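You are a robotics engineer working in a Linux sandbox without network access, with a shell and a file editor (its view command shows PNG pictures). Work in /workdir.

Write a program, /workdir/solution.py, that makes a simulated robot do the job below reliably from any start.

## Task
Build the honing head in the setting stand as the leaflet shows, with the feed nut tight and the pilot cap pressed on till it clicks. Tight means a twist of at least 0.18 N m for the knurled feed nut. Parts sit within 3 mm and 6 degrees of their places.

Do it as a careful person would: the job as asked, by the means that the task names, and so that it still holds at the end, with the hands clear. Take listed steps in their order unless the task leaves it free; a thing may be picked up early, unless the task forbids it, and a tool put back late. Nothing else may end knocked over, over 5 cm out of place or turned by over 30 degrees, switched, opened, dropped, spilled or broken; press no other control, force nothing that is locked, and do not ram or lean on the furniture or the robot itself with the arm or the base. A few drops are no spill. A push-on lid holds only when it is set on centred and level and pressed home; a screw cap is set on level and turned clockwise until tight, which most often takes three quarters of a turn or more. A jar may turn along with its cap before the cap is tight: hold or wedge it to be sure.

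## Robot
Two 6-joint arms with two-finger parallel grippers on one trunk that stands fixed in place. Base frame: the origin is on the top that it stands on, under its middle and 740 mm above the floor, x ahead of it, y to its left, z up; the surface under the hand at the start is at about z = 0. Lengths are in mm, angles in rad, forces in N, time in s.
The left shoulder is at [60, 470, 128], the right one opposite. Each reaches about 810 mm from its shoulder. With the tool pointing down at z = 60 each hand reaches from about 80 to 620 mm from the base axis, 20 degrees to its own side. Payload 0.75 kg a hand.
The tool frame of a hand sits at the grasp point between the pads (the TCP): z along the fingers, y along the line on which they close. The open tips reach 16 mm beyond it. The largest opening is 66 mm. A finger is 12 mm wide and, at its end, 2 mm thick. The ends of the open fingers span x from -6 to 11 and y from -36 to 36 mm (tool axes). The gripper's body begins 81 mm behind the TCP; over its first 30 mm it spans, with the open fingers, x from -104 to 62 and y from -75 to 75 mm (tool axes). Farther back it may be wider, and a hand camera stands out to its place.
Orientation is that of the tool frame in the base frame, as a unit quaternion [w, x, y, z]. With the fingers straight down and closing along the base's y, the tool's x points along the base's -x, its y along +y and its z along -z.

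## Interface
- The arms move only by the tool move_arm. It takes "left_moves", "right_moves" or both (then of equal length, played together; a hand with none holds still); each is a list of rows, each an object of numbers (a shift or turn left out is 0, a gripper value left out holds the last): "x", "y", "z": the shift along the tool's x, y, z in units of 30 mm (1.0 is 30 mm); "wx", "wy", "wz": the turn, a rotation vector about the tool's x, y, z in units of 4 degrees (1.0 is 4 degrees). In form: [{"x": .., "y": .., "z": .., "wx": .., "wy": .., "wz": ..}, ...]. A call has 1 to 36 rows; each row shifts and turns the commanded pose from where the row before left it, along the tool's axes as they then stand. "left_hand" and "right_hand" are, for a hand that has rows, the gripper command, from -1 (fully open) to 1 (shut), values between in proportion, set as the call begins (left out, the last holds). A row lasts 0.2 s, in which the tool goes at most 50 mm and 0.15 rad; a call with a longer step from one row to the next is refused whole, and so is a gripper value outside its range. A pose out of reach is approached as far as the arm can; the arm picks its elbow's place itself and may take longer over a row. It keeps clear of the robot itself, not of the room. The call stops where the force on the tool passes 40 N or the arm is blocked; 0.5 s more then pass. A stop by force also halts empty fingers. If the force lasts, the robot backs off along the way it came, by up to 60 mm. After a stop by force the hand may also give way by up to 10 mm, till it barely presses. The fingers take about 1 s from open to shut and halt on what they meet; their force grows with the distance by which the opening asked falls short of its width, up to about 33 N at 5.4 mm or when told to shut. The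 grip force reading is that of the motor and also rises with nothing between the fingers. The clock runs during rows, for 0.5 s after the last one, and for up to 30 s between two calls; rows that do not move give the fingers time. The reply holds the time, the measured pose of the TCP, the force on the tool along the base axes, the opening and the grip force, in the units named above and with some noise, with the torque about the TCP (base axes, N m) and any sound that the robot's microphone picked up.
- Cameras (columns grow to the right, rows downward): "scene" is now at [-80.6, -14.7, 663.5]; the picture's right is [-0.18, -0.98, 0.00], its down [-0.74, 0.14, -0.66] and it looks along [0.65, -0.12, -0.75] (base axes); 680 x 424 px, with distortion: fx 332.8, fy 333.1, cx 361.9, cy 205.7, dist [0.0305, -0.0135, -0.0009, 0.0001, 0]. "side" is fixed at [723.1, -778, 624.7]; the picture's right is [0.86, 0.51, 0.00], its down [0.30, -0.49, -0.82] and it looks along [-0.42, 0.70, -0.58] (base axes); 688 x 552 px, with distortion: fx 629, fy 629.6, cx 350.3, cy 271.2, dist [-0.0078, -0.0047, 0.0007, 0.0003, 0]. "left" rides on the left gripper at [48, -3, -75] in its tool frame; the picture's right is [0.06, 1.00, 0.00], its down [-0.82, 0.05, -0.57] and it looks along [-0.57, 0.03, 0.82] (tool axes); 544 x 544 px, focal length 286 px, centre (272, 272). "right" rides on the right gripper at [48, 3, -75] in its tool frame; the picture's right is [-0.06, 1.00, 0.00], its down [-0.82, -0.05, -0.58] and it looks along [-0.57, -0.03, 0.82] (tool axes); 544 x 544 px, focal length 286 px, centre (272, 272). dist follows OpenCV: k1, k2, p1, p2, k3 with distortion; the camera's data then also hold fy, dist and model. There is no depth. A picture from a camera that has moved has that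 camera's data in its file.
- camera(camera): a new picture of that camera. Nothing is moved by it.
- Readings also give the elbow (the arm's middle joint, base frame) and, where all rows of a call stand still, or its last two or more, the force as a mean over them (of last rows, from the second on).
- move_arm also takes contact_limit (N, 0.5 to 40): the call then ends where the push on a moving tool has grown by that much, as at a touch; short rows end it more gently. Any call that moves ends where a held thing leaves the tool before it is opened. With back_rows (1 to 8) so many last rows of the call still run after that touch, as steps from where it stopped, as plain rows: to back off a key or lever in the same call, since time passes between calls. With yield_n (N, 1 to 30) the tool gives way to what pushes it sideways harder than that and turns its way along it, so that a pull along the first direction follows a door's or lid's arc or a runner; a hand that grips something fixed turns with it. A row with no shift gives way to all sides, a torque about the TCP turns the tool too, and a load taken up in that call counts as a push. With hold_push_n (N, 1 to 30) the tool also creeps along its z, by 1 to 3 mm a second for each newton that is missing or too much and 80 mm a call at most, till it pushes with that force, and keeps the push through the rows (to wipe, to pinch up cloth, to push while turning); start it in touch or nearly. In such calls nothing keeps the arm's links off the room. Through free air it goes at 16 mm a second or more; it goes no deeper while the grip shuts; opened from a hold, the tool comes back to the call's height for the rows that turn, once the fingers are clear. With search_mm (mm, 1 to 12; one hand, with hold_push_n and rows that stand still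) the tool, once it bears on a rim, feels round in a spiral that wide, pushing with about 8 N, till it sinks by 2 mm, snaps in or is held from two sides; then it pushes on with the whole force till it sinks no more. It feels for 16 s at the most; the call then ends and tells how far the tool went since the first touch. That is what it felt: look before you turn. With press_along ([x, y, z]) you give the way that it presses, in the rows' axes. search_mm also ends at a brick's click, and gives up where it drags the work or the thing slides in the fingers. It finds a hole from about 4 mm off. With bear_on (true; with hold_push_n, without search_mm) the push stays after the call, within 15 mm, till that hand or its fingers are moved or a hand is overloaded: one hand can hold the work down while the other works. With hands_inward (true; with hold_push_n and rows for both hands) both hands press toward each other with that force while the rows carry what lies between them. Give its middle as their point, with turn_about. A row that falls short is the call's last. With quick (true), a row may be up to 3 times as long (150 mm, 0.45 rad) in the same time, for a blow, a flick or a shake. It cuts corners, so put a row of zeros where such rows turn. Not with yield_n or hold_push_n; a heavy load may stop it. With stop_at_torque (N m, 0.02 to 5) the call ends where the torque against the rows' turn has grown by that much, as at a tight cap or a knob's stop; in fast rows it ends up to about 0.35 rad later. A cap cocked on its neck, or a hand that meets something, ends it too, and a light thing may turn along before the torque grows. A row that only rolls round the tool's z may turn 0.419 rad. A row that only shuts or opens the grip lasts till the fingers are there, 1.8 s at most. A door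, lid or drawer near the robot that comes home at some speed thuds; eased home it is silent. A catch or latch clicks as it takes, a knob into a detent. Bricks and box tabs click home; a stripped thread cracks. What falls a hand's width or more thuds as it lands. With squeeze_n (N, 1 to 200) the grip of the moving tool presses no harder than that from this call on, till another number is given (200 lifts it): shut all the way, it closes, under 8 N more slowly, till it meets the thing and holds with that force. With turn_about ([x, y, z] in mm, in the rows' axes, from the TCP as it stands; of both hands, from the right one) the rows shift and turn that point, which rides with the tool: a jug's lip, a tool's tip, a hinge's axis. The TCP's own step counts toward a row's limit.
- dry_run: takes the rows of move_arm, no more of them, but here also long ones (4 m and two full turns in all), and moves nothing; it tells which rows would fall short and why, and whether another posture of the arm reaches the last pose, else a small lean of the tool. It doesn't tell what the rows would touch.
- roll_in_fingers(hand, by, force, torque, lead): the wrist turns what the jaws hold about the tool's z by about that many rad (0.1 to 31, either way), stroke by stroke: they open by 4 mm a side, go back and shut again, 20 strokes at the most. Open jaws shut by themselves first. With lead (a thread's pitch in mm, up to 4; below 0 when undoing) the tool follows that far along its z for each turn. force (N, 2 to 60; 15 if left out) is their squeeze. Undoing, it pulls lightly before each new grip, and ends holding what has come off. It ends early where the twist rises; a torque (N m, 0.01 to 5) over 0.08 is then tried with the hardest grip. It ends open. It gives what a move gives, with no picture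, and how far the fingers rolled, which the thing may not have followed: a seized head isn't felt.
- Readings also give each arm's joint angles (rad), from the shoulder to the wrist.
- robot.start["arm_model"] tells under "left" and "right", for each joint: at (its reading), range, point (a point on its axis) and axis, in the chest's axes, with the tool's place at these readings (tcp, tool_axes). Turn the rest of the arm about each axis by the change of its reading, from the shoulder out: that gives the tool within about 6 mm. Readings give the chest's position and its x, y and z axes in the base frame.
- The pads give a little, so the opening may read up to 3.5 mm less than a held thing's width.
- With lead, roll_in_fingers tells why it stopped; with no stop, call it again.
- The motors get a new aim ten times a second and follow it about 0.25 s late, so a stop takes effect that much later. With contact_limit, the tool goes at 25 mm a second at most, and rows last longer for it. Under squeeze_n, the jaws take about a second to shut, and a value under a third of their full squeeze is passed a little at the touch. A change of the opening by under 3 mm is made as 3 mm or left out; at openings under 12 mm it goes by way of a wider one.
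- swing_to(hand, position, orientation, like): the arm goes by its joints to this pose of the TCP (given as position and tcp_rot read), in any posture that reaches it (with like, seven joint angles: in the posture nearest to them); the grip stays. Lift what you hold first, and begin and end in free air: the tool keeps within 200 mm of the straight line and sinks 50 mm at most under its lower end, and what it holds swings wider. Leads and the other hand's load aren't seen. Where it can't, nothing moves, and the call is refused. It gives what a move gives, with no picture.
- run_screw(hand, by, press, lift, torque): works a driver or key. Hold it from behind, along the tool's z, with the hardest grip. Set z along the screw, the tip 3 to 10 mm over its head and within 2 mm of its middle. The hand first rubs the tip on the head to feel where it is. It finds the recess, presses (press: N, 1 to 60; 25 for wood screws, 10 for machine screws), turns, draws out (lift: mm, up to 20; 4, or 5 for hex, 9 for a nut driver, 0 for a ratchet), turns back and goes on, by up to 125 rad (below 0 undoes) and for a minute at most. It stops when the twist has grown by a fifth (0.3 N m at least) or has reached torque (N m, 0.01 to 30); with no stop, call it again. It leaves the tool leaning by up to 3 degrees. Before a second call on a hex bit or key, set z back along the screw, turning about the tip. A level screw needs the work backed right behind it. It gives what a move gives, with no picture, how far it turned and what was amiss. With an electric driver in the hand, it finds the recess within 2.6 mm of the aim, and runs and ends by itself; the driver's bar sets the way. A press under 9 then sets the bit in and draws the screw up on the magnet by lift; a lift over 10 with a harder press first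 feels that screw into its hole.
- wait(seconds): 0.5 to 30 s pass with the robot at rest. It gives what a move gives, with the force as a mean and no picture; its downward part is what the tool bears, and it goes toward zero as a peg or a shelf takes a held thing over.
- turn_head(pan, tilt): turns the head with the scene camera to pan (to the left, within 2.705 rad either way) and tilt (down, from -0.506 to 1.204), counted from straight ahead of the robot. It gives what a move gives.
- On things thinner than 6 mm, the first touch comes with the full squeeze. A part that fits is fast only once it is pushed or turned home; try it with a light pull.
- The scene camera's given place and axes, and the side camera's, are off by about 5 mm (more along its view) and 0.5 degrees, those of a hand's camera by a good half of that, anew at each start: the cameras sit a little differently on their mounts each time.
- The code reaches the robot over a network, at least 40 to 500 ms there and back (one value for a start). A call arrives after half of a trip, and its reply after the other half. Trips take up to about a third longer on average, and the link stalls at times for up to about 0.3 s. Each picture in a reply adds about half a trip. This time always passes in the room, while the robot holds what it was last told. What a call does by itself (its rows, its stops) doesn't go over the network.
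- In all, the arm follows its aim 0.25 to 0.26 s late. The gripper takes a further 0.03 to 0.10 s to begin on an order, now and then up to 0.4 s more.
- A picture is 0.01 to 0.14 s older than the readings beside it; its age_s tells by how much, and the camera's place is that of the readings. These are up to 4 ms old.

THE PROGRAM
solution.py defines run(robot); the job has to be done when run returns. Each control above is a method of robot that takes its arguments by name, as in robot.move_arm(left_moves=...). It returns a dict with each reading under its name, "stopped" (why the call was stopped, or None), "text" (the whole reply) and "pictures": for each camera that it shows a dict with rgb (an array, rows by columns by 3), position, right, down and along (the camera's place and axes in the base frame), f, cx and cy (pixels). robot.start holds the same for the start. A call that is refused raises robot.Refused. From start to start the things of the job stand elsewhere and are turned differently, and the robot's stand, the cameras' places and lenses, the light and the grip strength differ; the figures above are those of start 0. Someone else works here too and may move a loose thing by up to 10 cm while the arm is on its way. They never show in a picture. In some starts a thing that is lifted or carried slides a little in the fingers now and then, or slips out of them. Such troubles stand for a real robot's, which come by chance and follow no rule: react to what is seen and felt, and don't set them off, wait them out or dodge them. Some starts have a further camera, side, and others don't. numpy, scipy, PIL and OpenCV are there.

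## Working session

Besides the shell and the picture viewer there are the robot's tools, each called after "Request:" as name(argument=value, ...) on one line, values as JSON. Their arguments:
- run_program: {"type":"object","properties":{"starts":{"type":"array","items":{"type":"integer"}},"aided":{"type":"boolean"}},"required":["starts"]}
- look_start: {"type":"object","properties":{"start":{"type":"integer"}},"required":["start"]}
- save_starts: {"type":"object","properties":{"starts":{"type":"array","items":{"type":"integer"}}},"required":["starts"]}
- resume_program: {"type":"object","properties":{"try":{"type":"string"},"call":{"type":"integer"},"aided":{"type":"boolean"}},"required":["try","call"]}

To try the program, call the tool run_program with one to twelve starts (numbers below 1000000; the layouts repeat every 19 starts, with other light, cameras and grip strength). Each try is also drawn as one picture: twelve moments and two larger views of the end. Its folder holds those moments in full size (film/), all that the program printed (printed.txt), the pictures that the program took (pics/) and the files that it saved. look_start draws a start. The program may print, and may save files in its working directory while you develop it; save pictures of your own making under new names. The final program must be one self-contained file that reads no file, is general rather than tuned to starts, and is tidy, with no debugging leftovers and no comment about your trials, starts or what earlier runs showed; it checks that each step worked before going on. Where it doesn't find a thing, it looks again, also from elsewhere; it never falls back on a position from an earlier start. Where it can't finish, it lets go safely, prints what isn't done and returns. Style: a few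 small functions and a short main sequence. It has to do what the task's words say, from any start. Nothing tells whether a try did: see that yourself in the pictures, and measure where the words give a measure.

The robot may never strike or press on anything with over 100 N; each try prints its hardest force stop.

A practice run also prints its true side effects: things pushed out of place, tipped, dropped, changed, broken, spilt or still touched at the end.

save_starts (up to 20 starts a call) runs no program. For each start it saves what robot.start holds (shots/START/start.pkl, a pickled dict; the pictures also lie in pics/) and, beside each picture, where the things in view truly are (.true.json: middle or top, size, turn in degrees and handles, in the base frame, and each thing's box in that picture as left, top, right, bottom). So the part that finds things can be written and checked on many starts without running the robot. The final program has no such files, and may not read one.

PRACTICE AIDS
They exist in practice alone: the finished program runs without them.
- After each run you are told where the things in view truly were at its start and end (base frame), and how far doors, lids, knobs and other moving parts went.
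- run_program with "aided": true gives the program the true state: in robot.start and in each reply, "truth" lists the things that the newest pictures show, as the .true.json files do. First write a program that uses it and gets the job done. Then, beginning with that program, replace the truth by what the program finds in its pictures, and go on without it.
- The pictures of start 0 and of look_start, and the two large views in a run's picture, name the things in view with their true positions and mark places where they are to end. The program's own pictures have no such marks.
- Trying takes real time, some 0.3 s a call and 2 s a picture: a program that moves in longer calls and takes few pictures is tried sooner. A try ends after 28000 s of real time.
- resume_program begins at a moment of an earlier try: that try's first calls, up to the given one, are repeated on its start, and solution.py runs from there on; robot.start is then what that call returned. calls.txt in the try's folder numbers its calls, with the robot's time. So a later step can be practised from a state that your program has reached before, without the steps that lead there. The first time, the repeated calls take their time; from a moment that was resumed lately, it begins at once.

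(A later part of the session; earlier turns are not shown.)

```bash
cd /workdir; ls; cd dev; ls; cat build.py; wc -l src/*
```

```text
dev
layouts.txt
pics
runs
shots
solution.py
start0
build.py
c1.py
cols.pkl
crop.py
d1.py
dbg.py
e1.py
e2.py
e3.py
e4.py
e5.py
e6.py
ed.py
env.py
exams.pkl
g1.py
g2.py
g3.py
g4.py
g5.py
g6.py
geo.py
h_body.pkl
h_cap.pkl
h_cone.pkl
h_cup.pkl
h_nut.pkl
h_spring.pkl
h_stone.pkl
h_washer.pkl
held.pkl
k1.py
k2.py
k3.py
k4.py
k5.py
keepout.pkl
kin.py
kin_7_0.pkl
kin_7_12.pkl
lg.sh
lib0.py
lib1.py
logs.py
o1.txt
o2.txt
pnp.py
q1.py
q10.py
q2.py
q3.py
q4.py
q5.py
q6.py
q7.py
q8.py
q9.py
rp.py
s1.py
s2.py
s3.py
s4.py
scenes.pkl
seg.sh
sheet.py
src
src_021
src_023
src_024
src_025
src_027
src_031
src_034
t1.py
t2.py
t3.py
t4.py
t5.py
t6.py
t7.py
truthcell.py
u1.py
u10.py
u11.py
u2.py
u3.py
u4.py
u5.py
u6.py
u7.py
u8.py
u9.py
v1.py
v2.py
v3.py
v4.py
v5.py
v6.py
vis.py
w1.py
w2.py
w3.py
w4.py
x1.py
x2.py
x3.py
x3a.py
x4a.py
x4b.py
x4c.py
x4d.py
x4e.py
x5.py
x6.py
x7.py
x8.py
x9.py
x_dry.py
y1.py
y2.py
y3.py
import sys,glob,re,os
D=os.path.dirname(os.path.abspath(__file__))
def source(debug=True):
    s=''.join(open(f).read() for f in sorted(glob.glob(D+'/src/*.py')))
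    if debug: return s+open(D+'/dbg.py').read()
    return ''.join(l for l in s.splitlines(True) if '#DBG' not in l).rstrip()+'\n'
if __name__=='__main__':
    a=sys.argv[1:] 
    s=source(False) if a==['final'] else source()+''.join(open(D+'/'+f).read() for f in a)
    compile(s,'solution.py','exec'); open(D+'/../solution.py','w').write(s); print(len(s.splitlines()),'lines')
  100 src/a_math.py
  332 src/b_shapes.py
  200 src/c_vision.py
  258 src/d_arm.py
   69 src/e_calib.py
  131 src/f_cell.py
  193 src/g_plan.py
   74 src/h0_colour.py
  263 src/h_find.py
  288 src/i_steps.py
   60 src/j_main.py
 1968 total
```

```bash
cd /workdir/dev; cat src/a_math.py src/d_arm.py src/e_calib.py
```

```text
"""Builds the honing head in the setting stand.

The hand cameras are calibrated on the fingers and the arms' joint offsets on the fixtures. Every part is then
found by fitting its edges in a picture, picked up, measured again in the fingers, set in place and checked.
Lengths are in mm and angles in rad; poses are 4 x 4 matrices in the base frame unless their name says otherwise.
"""
import functools
import itertools

import cv2
import numpy as np
from scipy.optimize import linear_sum_assignment
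from scipy.spatial import ConvexHull, cKDTree
from scipy.spatial.transform import Rotation

cv2.setNumThreads(1)
DEG = np.pi / 180
RANDOM = np.random.default_rng(0)


class Failed(Exception):
    """A step did not work."""


# ---------------------------------------------------------------- poses

def frame(position=(0, 0, 0), turn=(0, 0, 0)):
    """The pose with this position and this rotation vector."""
    pose = np.eye(4)
    pose[:3, :3] = cv2.Rodrigues(np.array(turn, float))[0]
    pose[:3, 3] = position
    return pose


def shift(x=0, y=0, z=0):
    return frame((x, y, z))


def spin(angle):
    return frame(turn=(0, 0, angle))


def pitch(angle):
    return frame(turn=(0, angle, 0))


def turns(step):
    return [spin(angle * DEG) for angle in range(0, 360, step)]


def twist(vector):
    return frame(vector[:3], vector[3:])


def untwist(pose):
    return np.concatenate([pose[:3, 3], cv2.Rodrigues(pose[:3, :3])[0].ravel()])


def inv(pose):
    result = np.eye(4)
    result[:3, :3] = pose[:3, :3].T
    result[:3, 3] = -pose[:3, 3] @ pose[:3, :3]
    return result


def apply(pose, points):
    return np.asarray(points, float) @ pose[:3, :3].T + pose[:3, 3]


def level(pose):
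    """The pose, stood upright on the table."""
    return shift(*pose[:2, 3]) @ spin(np.arctan2(pose[1, 0], pose[0, 0]))


def norm(vectors):
    return np.linalg.norm(vectors, axis=-1)


def first(items):
    return items[0]


def spread(x, y, z, rx, ry, rz):
    """The covariance of a pose from its standard deviations in mm and degrees."""
    return np.diag(np.square([x, y, z, rx * DEG, ry * DEG, rz * DEG]))


def carry_over(cov, pose):
    """A pose covariance given in some frame, seen from the frame that has this pose in it."""
    back = inv(pose)
    turn = back[:3, :3]
    adjoint = np.block([[turn, np.cross(back[:3, 3], turn.T).T], [np.zeros((3, 3)), turn]])
    return adjoint @ cov @ adjoint.T


def slopes_of(function, at):
    """How the pose function(at) moves, in its own frame, with each of its arguments."""
    back = inv(function(at))
    return np.array([untwist(back @ function(at + 1e-3 * step)) / 1e-3 for step in np.eye(len(at))]).T


# ---------------------------------------------------------------- arms

SIDES = {"left": 1, "right": -1}
LOWEST = np.array([-2.9, -1.75, 0.46, -2.4, 0.25, -2.97])
HIGHEST = np.array([2.9, 1.17, 2.95, 2.4, 2.12, 2.97])
UPWARD = np.array([0, -1, 0, 0, 1, 0])
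STICKINESS = np.array([800, 200, 600, 30, 30, 10])
FULL_OPENING = 66


def joint_signs(side):
    return np.array([-SIDES[side], 1, 1, -SIDES[side], 1, -SIDES[side]])


def shoulder(side):
    return np.array([60, 470 * SIDES[side], 128])


def links(side, joints):
    """The poses of the elbow, the wrist and the tool."""
    a = joints * joint_signs(side)
    elbow = frame(shoulder(side), (0, 0, a[0])) @ pitch(a[1]) @ frame((59.55, 0, 300), (0, a[2], 0))
    wrist = elbow @ frame((0, 0, 300), (0, 0, a[3])) @ pitch(a[4])
    return elbow, wrist, wrist @ frame((0, 0, 199.7), (0, 0, a[5]))


def forward(side, joints):
    return links(side, joints)[2]


def backward(side, tool):
    """The joint angles that give this tool pose, or None if it is too far."""
    x, y, z = apply(tool, (0, 0, -199.7)) - shoulder(side)
    upper, kink = np.hypot(59.55, 300), np.arctan2(59.55, 300)
    cos = (x * x + y * y + z * z - upper ** 2 - 300 ** 2) / (600 * upper)
    if abs(cos) >= 1:
        return None
    waist, bend = np.arctan2(y, x), np.arccos(cos)
    lean = np.arctan2(np.hypot(x, y), z) - np.arctan2(300 * np.sin(bend), upper + 300 * cos) - kink
    rest = inv(spin(waist) @ pitch(lean + bend + kink)) @ tool
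    wrist = np.arctan2(rest[1, 2], rest[0, 2]), np.arccos(np.clip(rest[2, 2], -1, 1)), np.arctan2(rest[2, 1], -rest[2, 0])
    return np.array([waist, lean, bend + kink, *wrist]) * joint_signs(side)


def elbow_up(side, joints):
    """These joint angles or, if the elbow is stretched or bent the wrong way, good ones for nearly the same tool pose."""
    _, wrist, tool = links(side, joints)
    return joints if joints[2] > 0.4 else backward(side, shift(*(shoulder(side) - wrist[:3, 3]) / 100) @ tool)


def room_in(joints):
    """How far each joint is from its nearer limit."""
    return np.minimum(joints - LOWEST, HIGHEST - joints)


def lag(joints, heading):
    """How far the joints stay behind their command: they sag under the arm's weight and stick by friction."""
    forearm = np.sin(joints[1] + joints[2])
    reach = np.sin(joints[1] + 0.2) + forearm
    return 1e-3 * (np.array([0, -12 * reach, -9 * forearm, 0, 0, 0]) + np.array([5, 4 + 6 * abs(reach), 6, 2, 2, 3]) * heading)


def between(start, end, step=25):
    """Poses along the straight way from start to end."""
    turn = untwist(inv(start) @ end)
    count = int(max(1, np.ceil(norm(turn[:3]) / step), np.ceil(norm(turn[3:]) / 0.1)))
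    return [start @ twist(turn * (index + 1) / count) for index in range(count)]


class Arm:
    """One arm: its readings, its estimated joint offsets, its camera and what it holds."""

    def __init__(self, robot, side):
        self.robot, self.side = robot, side
        self.offsets = np.zeros(6)
        self.mount, self.hold, self.heard, self.mishaps = None, None, "", []
        self.read(robot.start)
        self.start_over()

    def read(self, reply):
        """Takes over a reply's readings; the finer position reading sharpens the rounded joint angles."""
        self.reply, self.opening = reply, reply[self.side + "_opening"]
        self.push, self.heard = reply[self.side + "_ft_force"][2], self.heard + str(reply.get("heard", ""))
        self.joints = np.delete(reply[self.side + "_joint angles"], 2)
        tool = forward(self.side, self.joints)
        slopes = tool[:3, :3] @ slopes_of(lambda joints: forward(self.side, joints), self.joints)[:3]
        miss = reply[self.side + "_position"] - tool[:3, 3]
        self.joints = self.joints + slopes.T @ np.linalg.solve(slopes @ slopes.T + 1e4 * np.eye(3), miss)
        return reply

    @property
    def pose(self):
        """Where the tool truly is, as far as known."""
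        return forward(self.side, self.joints + self.offsets)

    @property
    def target(self):
        """Where the tool was last sent."""
        return forward(self.side, self.goal + self.offsets)

    def joints_for(self, pose, margin=0.0):
        """The joint readings at which the tool truly has this pose, or None."""
        joints = backward(self.side, pose)
        if joints is not None and room_in(joints - self.offsets).min() > margin:
            return joints - self.offsets
        return None

    def call(self, control, **arguments):
        try:
            return self.read(control(**arguments))
        except self.robot.Refused as refusal:
            self.start_over()
            raise Failed(str(refusal)) from None

    def moves(self, rows):
        names, units = ("x", "y", "z", "wx", "wy", "wz"), np.repeat([30, 4 * DEG], 3)
        return {self.side + "_moves": [dict(zip(names, (row / units).tolist())) for row in rows]}

    def send(self, rows, **options):
        return self.call(self.robot.move_arm, **self.moves(rows), **options)

    def strain(self, joints):
        """A cost for postures that are close to a joint's limit, far from the wrist's middle, or like one that went wrong."""
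        return (4 * np.maximum(0.25 - room_in(joints), 0).sum() + 0.2 * abs(joints[3]) + 0.15 * abs(joints[5])
                + 2 * sum(np.abs(joints - mishap).max() < 0.25 for mishap in self.mishaps))

    def hindrance(self, pose, opening):
        """Asks the robot at what share of the places round the way to and from this pose it would meet its own body."""
        if abs(self.opening - opening) > 3:
            self.grip(opening)
        path = [pose @ shift(z=-back) for back in (45, 26, 13, 0)] + [shift(z=25) @ pose]
        before, *stages = (self.joints_for(each, -1) for each in path)
        ways = [(0, 0, 0)] + [apply(turn, (6, 0, 0)) for turn in turns(60)]
        poses = [forward(self.side, joints) for joints in np.linspace(self.aim, before, 9)]
        poses += [shift(*way) @ forward(self.side, joints + lag(joints, 0)) for joints in stages for way in ways]
        text = self.robot.dry_run(**self.moves([untwist(inv(a) @ b) for a, b in zip(poses, poses[1:])]))["text"]
        short = text.split("(")[0].replace(",", " ").split()
        say("   hindrance", pose[:3, 2], pose[:3, 3], self.joints_for(pose, -1), *[row for row in short if row.isdigit()])  #DBG
        return np.reshape([str(row) in short for row in range(9, len(poses))], (len(stages), -1)).mean(1).max()

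    def start_over(self):
        """After a stop the robot's command is about where the arm is."""
        self.goal, self.aim, self.heading, self.trim = self.joints, self.joints, np.zeros(6), np.zeros(6)
        self.adrift = True

    def follow(self, waypoints):
        """Goes through these joint readings, leading each joint by its lag."""
        rows = []
        for joints in waypoints:
            self.heading = np.clip(self.heading + (joints - self.goal) / 0.001, -1, 1)
            self.trim = self.trim * np.exp(-np.abs(joints - self.goal).max() / 1.5)
            aim = joints + self.trim + lag(joints, self.heading)
            rows += self.rows_between(self.aim, aim)
            self.goal, self.aim = joints, aim
        for start in range(0, len(rows), 36):
            if self.send(rows[start:start + 36])["stopped"]:
                self.start_over()
                self.mishaps += [self.joints] * ("left the tool" not in self.reply["stopped"])
                raise Failed(self.reply["stopped"])
            if "out of reach" in self.reply["text"] or start + 36 >= len(rows) and np.abs(self.joints - self.goal).max() > 0.3:
                self.mishaps.append(self.joints)
                self.swing(elbow_up(self.side, self.joints))
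                raise Failed("the %s arm did not get where it was sent" % self.side)

    def miss(self, point):
        """How far this point of the tool lies from where it was sent."""
        return apply(self.pose, point) - apply(self.target, point)

    def learn(self, point, rise):
        """Trims the next moves by the present miss, upward by `rise` at most, mostly with the joints that stick least."""
        slopes = slopes_of(lambda joints: forward(self.side, joints) @ shift(*point), self.joints)
        slopes = np.vstack([self.pose[:3, :3] @ slopes[:3], 70 * slopes[3:]])
        wanted = slopes @ (self.goal - self.joints)
        wanted[2] = min(wanted[2], rise)
        self.trim = self.trim + 0.7 * np.linalg.solve(slopes.T @ slopes + np.diag(STICKINESS ** 2), slopes.T @ wanted)

    def rows_between(self, start, end):
        """Rows that are short enough for the robot, and for the shoulder, which lifts a stretched or laden arm slowly."""
        step = untwist(inv(forward(self.side, start)) @ forward(self.side, end))
        lift = (start[1] - end[1]) * max(np.sin(start[1]), 0) * (3 if self.hold and self.hold.part.kind == "body" else 1)
        if norm(step[:3]) < 49 and norm(step[3:]) < 0.148 and lift < 0.05:
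            return [step]
        middle = (start + end) / 2
        return self.rows_between(start, middle) + self.rows_between(middle, end)

    def joint_steps(self, start, end):
        """Even steps from one posture to another, each short enough for one row."""
        poses = [forward(self.side, joints) for joints in np.linspace(start, end, 7)]
        moves = np.array([untwist(inv(a) @ b) for a, b in zip(poses, poses[1:])])
        count = int(np.ceil(6 * max(norm(moves[:, :3]).max() / 38, norm(moves[:, 3:]).max() / 0.125)))
        return np.linspace(start, end, count + 1)[1:]

    def line(self, pose, step=25):
        """Moves the tool straight to this pose, `step` mm in each row."""
        waypoints = [self.joints_for(each, -0.06) for each in between(self.target, pose, step)]
        if any(joints is None for joints in waypoints):
            raise Failed("the %s arm cannot reach there" % self.side)
        self.follow(waypoints)

    def glide(self, pose, point, step=10, tolerance=np.inf):
        """Moves straight to the pose, trimmed by the last miss, and again while the point misses and bears on nothing."""
        for _ in range(6):
            self.learn(point, abs(pose[2, 3] - self.target[2, 3]))
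            self.line(pose, step)
            say("   glide", self.miss(point), self.reply[self.side + "_ft_force"])  #DBG
            if norm(self.miss(point) * (1, 1, 0.4 * (self.miss(point)[2] > 0))) < tolerance or self.push > 11:
                break

    def swing(self, joints):
        """Goes to these joint readings from any posture, on a way of the robot's own choice."""
        aim = joints + lag(joints, 0)
        tool = forward(self.side, aim)
        self.call(self.robot.swing_to, hand=self.side, position=tool[:3, 3].tolist(), like=np.insert(aim, 2, 0).tolist(),
                  orientation=np.roll(Rotation.from_matrix(tool[:3, :3]).as_quat(), 1).tolist())
        self.start_over()
        if not self.reply["stopped"]:
            self.goal, self.aim, self.adrift = joints, aim, False

    def roll(self, angle, step=0.4, **options):
        """Turns the last joint alone, clockwise seen from the wrist. Tells whether it was stopped."""
        count, last = int(np.ceil(abs(angle) / step)), np.eye(6)[5]
        self.goal, self.aim = (joints + last * angle * joint_signs(self.side) for joints in (self.goal, self.aim))
        if self.send([last * angle / count] * count, **options)["stopped"]:
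            self.start_over()
        say("   roll", float(angle), float(self.joints[5]), self.reply[self.side + "_torque"], self.opening, bool(self.reply["stopped"]))  #DBG
        return bool(self.reply["stopped"])

    def grip(self, opening):
        """Sets the fingers' opening; 0 shuts them on what lies between."""
        command = float(np.clip(1 - 2 * opening / FULL_OPENING, -1, 1))
        if self.send([np.zeros(6)] * 2, **{self.side + "_hand": command})["stopped"]:
            self.start_over()
        say("   grip", opening, self.opening, self.reply[self.side + "_grasp_force"])  #DBG

    def look(self):
        """A picture from the hand's camera, placed by the calibration."""
        picture = self.robot.camera(camera=self.side)["pictures"][self.side]
        view = View(picture)
        view.joints, view.tool = self.joints, self.pose
        if self.mount is None:
            self.mount = inv(view.tool) @ view.pose
        view.pose = view.tool @ self.mount
        view.blockers = [Thing("fingers", view.tool, fingers_shape(round(self.opening, 1)))]
        keep_picture(view, picture, self.side)  #DBG
        return view

    def calibrate_camera(self):
        """Finds the camera's true place on the hand from where it sees the fingers."""
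        self.mount, self.offsets = None, np.zeros(6)
        view = self.look()
        fingers, view.blockers = view.blockers[0], []
        fit = locate(view, fingers, carry_over(spread(3, 3, 3, 0.3, 0.3, 0.3), inv(self.mount)), samples=20)
        if fit.score < 0.3:
            raise Failed("the %s camera does not show the fingers" % self.side)
        self.mount = inv(fit.pose) @ view.pose
        say("mount", self.side, fit.score, self.mount[:3, 3])  #DBG


# ---------------------------------------------------------------- calibration

class Calibration:
    """A Kalman filter over both arms' joint offsets and camera mounts and the fixtures' places."""

    ARM_DOUBT = np.r_[np.array([0.6, 0.8, 0.8, 2.5, 2.5, 2.5]) * DEG, 0.5, 0.5, 0.8, np.array([0.25, 0.25, 0.25]) * DEG]
    FIXTURE_DOUBT = np.array([12, 12, 0.5, 0.1 * DEG, 0.1 * DEG, 2 * DEG])
    POSTURE_DOUBT = 0.04 * DEG
    PICTURE_DOUBT = spread(0.5, 0.5, 0.5, 0.15, 0.15, 0.15)

    def __init__(self, arms, fixtures):
        self.arms, self.fixtures = arms, fixtures
        self.mounts = [arm.mount for arm in arms]
        self.places = [fixture.pose for fixture in fixtures]
        self.cov = np.diag(np.square(np.r_[np.tile(self.ARM_DOUBT, len(arms)), np.tile(self.FIXTURE_DOUBT, len(fixtures))]))
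        self.state = np.zeros(len(self.cov))

    def arm_part(self, arm):
        return 12 * self.arms.index(arm) + np.arange(12)

    def fixture_part(self, fixture):
        return 12 * len(self.arms) + 6 * self.fixtures.index(fixture) + np.arange(6)

    def camera(self, arm, joints, values):
        return forward(arm.side, joints + values[:6]) @ self.mounts[self.arms.index(arm)] @ twist(values[6:12])

    def place(self, view, arm):
        """Gives the view its camera's best known pose and the doubt in it."""
        part = self.arm_part(arm)
        slopes = slopes_of(lambda values: self.camera(arm, view.joints, values), self.state[part])
        view.doubt = slopes @ self.cov[np.ix_(part, part)] @ slopes.T + self.PICTURE_DOUBT
        view.pose = self.camera(arm, view.joints, self.state[part])
        view.tool = view.blockers[0].pose = view.pose @ inv(arm.mount)

    def sight(self, arm, view, fixture, others, least_score=0.42):
        """Fits the fixture in the view and learns from it. Tells whether it was seen."""
        part = np.r_[self.arm_part(arm), self.fixture_part(fixture)]
        self.cov[part[:6], part[:6]] += self.POSTURE_DOUBT ** 2

        def seen(values):
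            return inv(self.camera(arm, view.joints, values)) @ self.places[self.fixtures.index(fixture)] @ twist(values[12:])

        slopes = slopes_of(seen, self.state[part])
        noise = carry_over(self.PICTURE_DOUBT, seen(self.state[part]))
        expected = slopes @ self.cov[np.ix_(part, part)] @ slopes.T + noise
        fit = locate(view, fixture, 3 * expected, others, samples=24)
        if fit.score < least_score or fit.count < 80:
            return False
        noise = noise + np.linalg.inv(fit.info + np.linalg.inv(100 * expected))
        odd = surprise(fit.pose, fixture.pose, expected + noise)
        say("   sight", fixture.kind, float(odd))  #DBG
        if odd > 60:
            return False
        measured, state = inv(view.pose) @ fit.pose, self.state
        for _ in range(3):
            slopes = np.zeros((6, len(state)))
            slopes[:, part] = slopes_of(seen, state[part])
            gain = self.cov @ slopes.T @ np.linalg.inv(slopes @ self.cov @ slopes.T + noise * max(1, odd / 12))
            state = self.state + gain @ (untwist(inv(seen(state[part])) @ measured) + slopes @ (state - self.state))
        self.state, self.cov = state, self.cov - gain @ slopes @ self.cov
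        self.cov = (self.cov + self.cov.T) / 2
        for each, mount in zip(self.arms, self.mounts):
            each.offsets, each.mount = state[self.arm_part(each)[:6]], mount @ twist(state[self.arm_part(each)[6:]])
        for each, place in zip(self.fixtures, self.places):
            each.pose = place @ twist(state[self.fixture_part(each)])
        self.place(view, arm)
        return True
```

```bash
cd /workdir/dev; cat src/i_steps.py src/j_main.py
```

```text
# ---------------------------------------------------------------- handling parts

SNUG = spread(0.8, 0.5, 0.8, 0.7, 0.9, 0.7)
SLIPPED = spread(3, 0.5, 3, 0.7, 6, 0.7)
SLIDES = (0, -5, 5, -10, 12, 20)
BODY_PLAY = spread(0.4, 0.4, 0.2, 0.15, 0.15, 1.5)
NUDGES = ((0, 0), (0, 0), (1, 0), (-1, 0), (0, 1), (0, -1), (0, 0))


class Hold:
    """A part in the fingers: its pose in the tool as gripped and as last measured, and the opening it was gripped at."""

    def __init__(self, arm, part, grasp):
        """The pads centre the part, and turn a stone until its faces lie flat on them."""
        askew = ((grasp.azimuth + 45) % 90 - 45) * DEG * (part.kind == "stone")
        pose = inv(arm.pose) @ part.pose @ spin(askew)
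        self.gripped = self.pose = shift(y=-apply(pose, grasp.point)[1]) @ pose
        self.part, self.width = part, arm.opening
        self.roll_doubt = spread(0, 0, 0, 0, 0, 2.5 * (part.kind == "body" and part.pose[2, 2] < 0.9))


def check_hold(cell, arm, view):
    """Measures where the held part sits in the fingers; it may have slid, a long one by a good way."""
    hold, others = arm.hold, cell.others()
    if abs(arm.opening - hold.width) > 3:
        raise Failed("it has left the fingers")
    view.blockers.pop()
    part, start = hold.part, view.tool @ hold.gripped
    snug, loose = (carry_over(doubt, shift(*-TIP) @ hold.gripped) + hold.roll_doubt for doubt in (SNUG, SLIPPED))
    slides = SLIDES if part.shape.middle[2] > 20 else [0]
    fits = [locate(view, part.at(start), snug, others, samples=6)]
    fits += [locate(view, part.at(start @ shift(z=slide)), loose, others) for slide in slides]
    best = max(fits, key=lambda fit: agreement(view, part.at(fit.pose), loose, others) + 0.1 * (fit is fits[0]))
    if best.score > LEAST_SCORE[part.kind]:
        hold.pose = inv(view.tool) @ best.pose
        if best is not fits[0]:
            hold.gripped = hold.pose
            say("   SLIPPED", untwist(inv(start) @ best.pose) / (1, 1, 1, DEG, DEG, DEG), float(fits[0].score), float(best.score))  #DBG
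    view.blockers.append(part.at(view.tool @ hold.pose))


def confirm(cell, arm, part, grasp):
    """Measures the part once more from where the hand is about to take it."""
    view, others = cell.look(arm), cell.others(part)
    tilt = 1.5 if part.base or part.pose[2, 2] < 0.999 else 0.1
    fit = locate(view, part, doubt_about(part, 2, 0.7, tilt, tilt, 2) + doubt_in(view, part.pose), others)
    colour = colour_match([(view, part.at(fit.pose), evidence_for(view, part.kind, others))], others, part.base)
    say("   confirm", float(fit.score), float(colour)); truth(part.kind)  #DBG
    if fit.score < LEAST_SCORE[part.kind] or colour < 0.15 or norm(apply(fit.pose - part.pose, grasp.point)) > 7:
        part.exact, part.base = False, None
        raise Failed("it is not where it was seen")
    part.pose = fit.pose


def pick(cell, arm, part, grasp):
    """Takes the part and lifts it clear."""
    arm.grip(wide_for(grasp))
    cell.travel(arm, arm.joints_for(part.pose @ grasp.tool @ shift(z=-BACK_OFF)))
    confirm(cell, arm, part, grasp)
    part.base, part.exact = None, False
    tool = shift(z=cell.whim() - cell.whim()) @ part.pose @ grasp.tool
    arm.glide(tool @ shift(z=-24), TIP, 12)
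    arm.glide(tool @ shift(z=-13), TIP, 10, 1.3)
    arm.glide(tool, TIP, 7, 1.0)
    arm.grip(0)
    if abs(arm.opening + 1 - grasp.width) > 2.5:
        raise Failed("the fingers did not close on it")
    arm.hold = Hold(arm, part, grasp)
    arm.line(shift(z=12) @ arm.pose, 6)
    arm.line(shift(z=40) @ arm.target, 14)
    check_hold(cell, arm, cell.look(arm, ()))
    rise_clear(cell, arm)
    stamp(part.kind, "picked"); truth(part.kind)  #DBG


def observe(cell, arm, job):
    """Measures the held part and the job's anchor in one picture. Returns the anchor's pose."""
    anchor = job.anchor
    view = cell.look(arm, FIXTURES if anchor.kind == "robot" else [(anchor.base or anchor).kind])
    check_hold(cell, arm, view)
    if anchor.kind == "body" and (arm.hold.part.kind == "stone" or not view.sighted):
        fit = locate(view, anchor, BODY_PLAY + doubt_in(view, anchor.pose), cell.others(anchor))
        if fit.score > 0.35 and fit.count > 100:
            anchor.pose = anchor.pose @ spin(untwist(inv(anchor.pose) @ fit.pose)[5])
            return fit.pose
    return anchor.pose


def lower(arm, seat, job):
    """Lets the held part down towards the seat step by step. Tells whether it got to where it is let go.

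    A part that has met something keeps the hand behind its command or pushes it aside.
    """
    def height():
        return (arm.pose @ arm.hold.pose)[2, 3] - seat[2, 3]

    goal, lags = job.entry + 7, [0]
    while height() > job.release + 1 and lags[-1] < 7.5 and min(lags[-3:]) < 5.2:
        if height() > job.entry - 3:
            goal -= 4
            arm.glide(shift(z=goal) @ seat @ inv(arm.hold.pose), arm.hold.pose[:3, 3], 4)
        else:
            goal -= np.clip(height() - job.release - 1, 3, 9)
            arm.line(shift(z=goal) @ seat @ inv(arm.hold.pose), 3)
        lags.append(height() - goal)
        say("   lower", float(goal), float(height()), (arm.pose @ arm.hold.pose - seat)[:2, 3], arm.reply[arm.side + "_ft_force"])  #DBG
    return height() < max(job.release, 0) + 3.5 and norm((arm.pose @ arm.hold.pose - seat)[:2, 3]) < 4.5


def insert(cell, arm, job):
    """Carries the held part over the best of the job's seats and lets it down. Returns that seat."""
    hold = arm.hold
    seat = best_seat(cell, arm, hold.part, inv(hold.pose), hold.width, job, slack=1.5)[1]
    if seat is None:
        raise Failed("it cannot be set in as it is held")
    cell.travel(arm, arm.joints_for(shift(z=job.hover) @ job.anchor.pose @ seat @ inv(hold.pose), -0.03))
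    for nudge in NUDGES:
        for height, tolerance in ((job.entry + 15, np.inf), (job.entry + 7, 0.7)):
            place = shift(*nudge) @ observe(cell, arm, job) @ seat
            arm.glide(shift(z=height) @ place @ inv(hold.pose), hold.pose[:3, 3], 8, tolerance)
        truth(hold.part.kind)  #DBG
        if lower(arm, place, job):
            return seat
        stamp("BLOCKED"); cell.look(arm, ()); truth(hold.part.kind)  #DBG
        arm.line(shift(z=job.entry + 20) @ place @ inv(hold.pose), 8)
    arm.mishaps.append(arm.joints)
    raise Failed("it does not go in")


def rise_clear(cell, arm):
    """Lifts the hand straight up until there is room round it."""
    rise = 0
    while (rise < 130 and cell.gap(arm, arm.joints_for(shift(z=rise) @ arm.target, -1), arm.opening, hold=arm.hold) < 15
           and arm.joints_for(shift(z=rise + 10) @ arm.target, -0.03) is not None):
        rise += 10
    if rise:
        arm.line(shift(z=rise) @ arm.target, 15)


def set_down(cell, arm, job):
    """Sets the held part in one of the job's seats, draws the hand back and checks that the part sits there."""
    seat = insert(cell, arm, job)
    part, width, arm.hold = arm.hold.part, arm.hold.width, None
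    part.pose = job.anchor.pose @ seat
    arm.line(arm.pose)
    arm.grip(width + (6 if part.kind == "stone" else 10))
    arm.line(arm.target @ shift(z=-BACK_OFF), 12)
    rise_clear(cell, arm)
    if job.anchor.kind != "robot":
        views = [cell.look(arm, [(job.anchor.base or job.anchor).kind])]
        measure(cell, part, views, list(seat_stances(part, job, [seat])), freely=False)
        part.exact = bool(part.base)


def free_hands(cell):
    """After a mishap: notes what has fallen, sets down what is still held and lifts the hands clear."""
    for arm in cell.arms:
        if arm.hold:
            part = arm.hold.part
            arm.grip(0)
            part.pose = level(shift(*apply(arm.pose @ arm.hold.pose, part.shape.middle)))
            if abs(arm.opening - arm.hold.width) > 3:
                arm.hold = None
        if not arm.hold and arm.opening < FULL_OPENING - 3:
            arm.grip(arm.opening + 10)
        rise_clear(cell, arm)
        if arm.hold:
            for stop in (stop for release in (-1.5, 2, 7) for stop in stopovers(cell, part, 16, release)):
                if best_seat(cell, arm, part, inv(arm.hold.pose), arm.hold.width, stop, slack=1.5)[0] < 9 - 3 * cell.whim():
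                    return set_down(cell, arm, stop)
            raise Failed("there is no place to set it down")


def install(cell, kind):
    """Takes a part of this kind a step nearer to its place in the head. Tells whether it is there."""
    stand = cell.things["stand"]
    parts = [thing for thing in cell.others() if thing.kind == kind and thing.base is not stand]
    for stray in [part for part in parts if not part.base][:1]:
        find(cell, stray)
        if stray.base is stand:
            return True
        parts = [stray]
    part, job = next_move(cell, parts, job_for(cell, parts[0]))
    if not part.exact:
        find(cell, part)
    cost, arm, grasp = best_grasp(cell, part, job)
    if cost < np.inf:
        say("grasp", part.kind, arm.side, float(cost), (part.pose @ grasp.tool)[:3, 2], grasp.width, "to", job.anchor.kind)  #DBG
        pick(cell, arm, part, grasp)
        set_down(cell, arm, job)
    return part.base is stand


# ---------------------------------------------------------------- working from above

NUT_SEAT, THREAD_PITCH = 128, 1.05


def hand_over_head(cell, part, height, opening):
    """Brings the better hand, pointing straight down, until its finger tips are 12 mm over this height on the part."""
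    def cost(option):
        arm, tool = option
        stages = [(tool @ spin(angle) @ shift(z=-back), opening) for back, angle in ((0, 0), (0, 1), (25, 1), (50, 0))]
        return rate(cell, arm, stages, part, np.inf, 3) + cell.whim()

    axis = part.pose @ shift(z=height + TIP[2])
    arm, tool = min(((arm, axis @ turn @ pointing(0, 0)) for arm in cell.arms for turn in turns(15)), key=cost)
    arm.grip(opening)
    cell.travel(arm, arm.joints_for(tool @ shift(z=-50)))
    cell.look(arm, ["stand"])
    arm.glide(shift(*apply(part.pose, (0, 0, height + TIP[2] + 12)) - tool[:3, 3]) @ tool, TIP, 12)
    return arm


def aim_tips(arm, point, aside, step, tolerance):
    """Shifts the hand until this point lies between its finger tips, `aside` from the tool's axis."""
    tips = (aside, 0, TIP[2])
    arm.glide(shift(*point - apply(arm.target, tips)) @ arm.target, tips, step, tolerance)


def take_nut(arm, nut, last_joint, height, aside):
    """Turns the last joint to this angle and shuts the finger tips on the nut at this height."""
    arm.roll(last_joint - joint_signs(arm.side)[5] * arm.goal[5])
    aim_tips(arm, apply(nut.pose, (0, 0, height)), aside, 6, 0.8)
    arm.grip(0)
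    if abs(arm.opening - 31) > 2.5:
        raise Failed("the fingers did not close on the nut")


def leave_nut(arm):
    arm.grip(46)
    arm.line(shift(z=10) @ arm.target)


def run_nut_down(arm, nut, body):
    """Gives the nut one stroke of the wrist. Tells whether its twist rose."""
    take_nut(arm, nut, -2.6, 6.5, 1)
    arm.line(shift(z=-2) @ arm.target)
    start, stopped = arm.joints[5], arm.roll(5.2, stop_at_torque=0.16)
    sunk = joint_signs(arm.side)[5] * (arm.joints[5] - start) * THREAD_PITCH / (2 * np.pi)
    nut.pose = body.pose @ shift(z=max((inv(body.pose) @ nut.pose)[2, 3] - sunk, NUT_SEAT))
    leave_nut(arm)
    return stopped


def twist_nut_hard(arm, nut):
    """Twists the nut as hard as the fingers can. Tells whether it bore the twist that makes it tight."""
    take_nut(arm, nut, 0, 4, 3)
    resisted = arm.roll(0.4, 0.05, stop_at_torque=0.19)
    arm.roll(0.25, 0.08)
    leave_nut(arm)
    return resisted


def tighten(cell):
    """Screws the nut down until it is tight; short of the thread's end it has to be so twice running."""
    body, nut = cell.things["body"], cell.things["nut"]
    arm, tight_before = hand_over_head(cell, nut, 4, 46), False
    for _ in range(14):
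        if run_nut_down(arm, nut, body):
            tight = any(twist_nut_hard(arm, nut) for _ in range(3))
            say("tight", tight, float((inv(body.pose) @ nut.pose)[2, 3]))  #DBG
            if tight and (tight_before or (inv(body.pose) @ nut.pose)[2, 3] < NUT_SEAT + 1):
                nut.pose = body.pose @ shift(z=NUT_SEAT)
                arm.line(shift(z=35) @ arm.target, 12)
                cell.look(arm, ()); truth("nut")  #DBG
                return True
            tight_before = tight
    raise Failed("the nut does not get tight")


def press_cap(cell):
    """Pushes the cap down with the finger tips until it clicks."""
    cap = cell.things["cap"]
    if not any("snap" in arm.heard for arm in cell.arms):
        arm = hand_over_head(cell, cap, 18, 3)
        aim_tips(arm, apply(cap.pose, (0, 0, 23)), 4, 6, 0.7)
        start = arm.target
        while "snap" not in arm.heard and arm.push < 30 and (start - arm.target)[2, 3] < 50 and (start - arm.pose)[2, 3] < 13:
            arm.line(shift(z=-3) @ arm.target)
            say("   press", float(start[2, 3] - arm.pose[2, 3]), arm.reply[arm.side + "_ft_force"], (arm.pose - start)[:2, 3])  #DBG
        arm.line(shift(z=35) @ start, 8)
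        cell.look(arm, ()); truth("cap")  #DBG
        if "snap" not in arm.heard:
            raise Failed("it has not clicked")
    return True


# ---------------------------------------------------------------- the job

def prepare(cell):
    """Finds everything on the table and calibrates the hands' cameras and the arms."""
    for arm in cell.arms:
        arm.grip(FULL_OPENING)
        arm.swing(PARKED)
        arm.calibrate_camera()
    view = head_view(cell, *HEAD_TURNS[0] + RANDOM.normal(0, 0.1, 2) * cell.retrying)
    find_fixtures(cell, view)
    survey(cell, view)
    cell.calibration, cell.floor = Calibration(cell.arms, [cell.things[kind] for kind in FIXTURES]), 160
    left, right = cell.arms
    cell.calibrate(right, ["stand", "stand", "strip", "stand"])
    cell.calibrate(left, ["stand", "rack", "holder", "rack"])
    return cell.things["stand"].exact and cell.things["rack"].exact


def persist(cell, name, step):
    """Repeats the step until it has worked. Tells whether it has."""
    cell.retrying = False
    for _ in range(10):
        try:
            if cell.retrying:
                free_hands(cell)
            if step(cell):
                checkpoint(cell, name)  #DBG
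                return True
            checkpoint(cell, "again")  #DBG
        except (Failed, np.linalg.LinAlgError, cv2.error) as trouble:
            print("%s: %s" % (name, trouble))
            cell.retrying = True
            stamp("TROUBLE", trouble); checkpoint(cell, "trouble")  #DBG
    return False


def withdraw(cell):
    cell.park()
    return True


def setting(kind):
    return "setting in the " + kind, functools.partial(install, kind=kind)


STEPS = [("finding the things", prepare), setting("body"), *[setting("stone")] * 4, setting("cone"), setting("cup"),
         setting("spring"), setting("washer"), setting("nut"), ("tightening the nut", tighten), setting("cap"),
         ("pressing the cap on", press_cap)]


def run(robot):
    robot = Spy(robot)  #DBG
    cell = Cell(robot)
    undone = list(itertools.dropwhile(lambda step: persist(cell, *step), STEPS))
    if undone:
        persist(cell, "letting go", lambda cell: free_hands(cell) or True)
    persist(cell, "withdrawing", withdraw)
    print("not done: " + ", ".join(name for name, _ in undone) if undone else "done")
```

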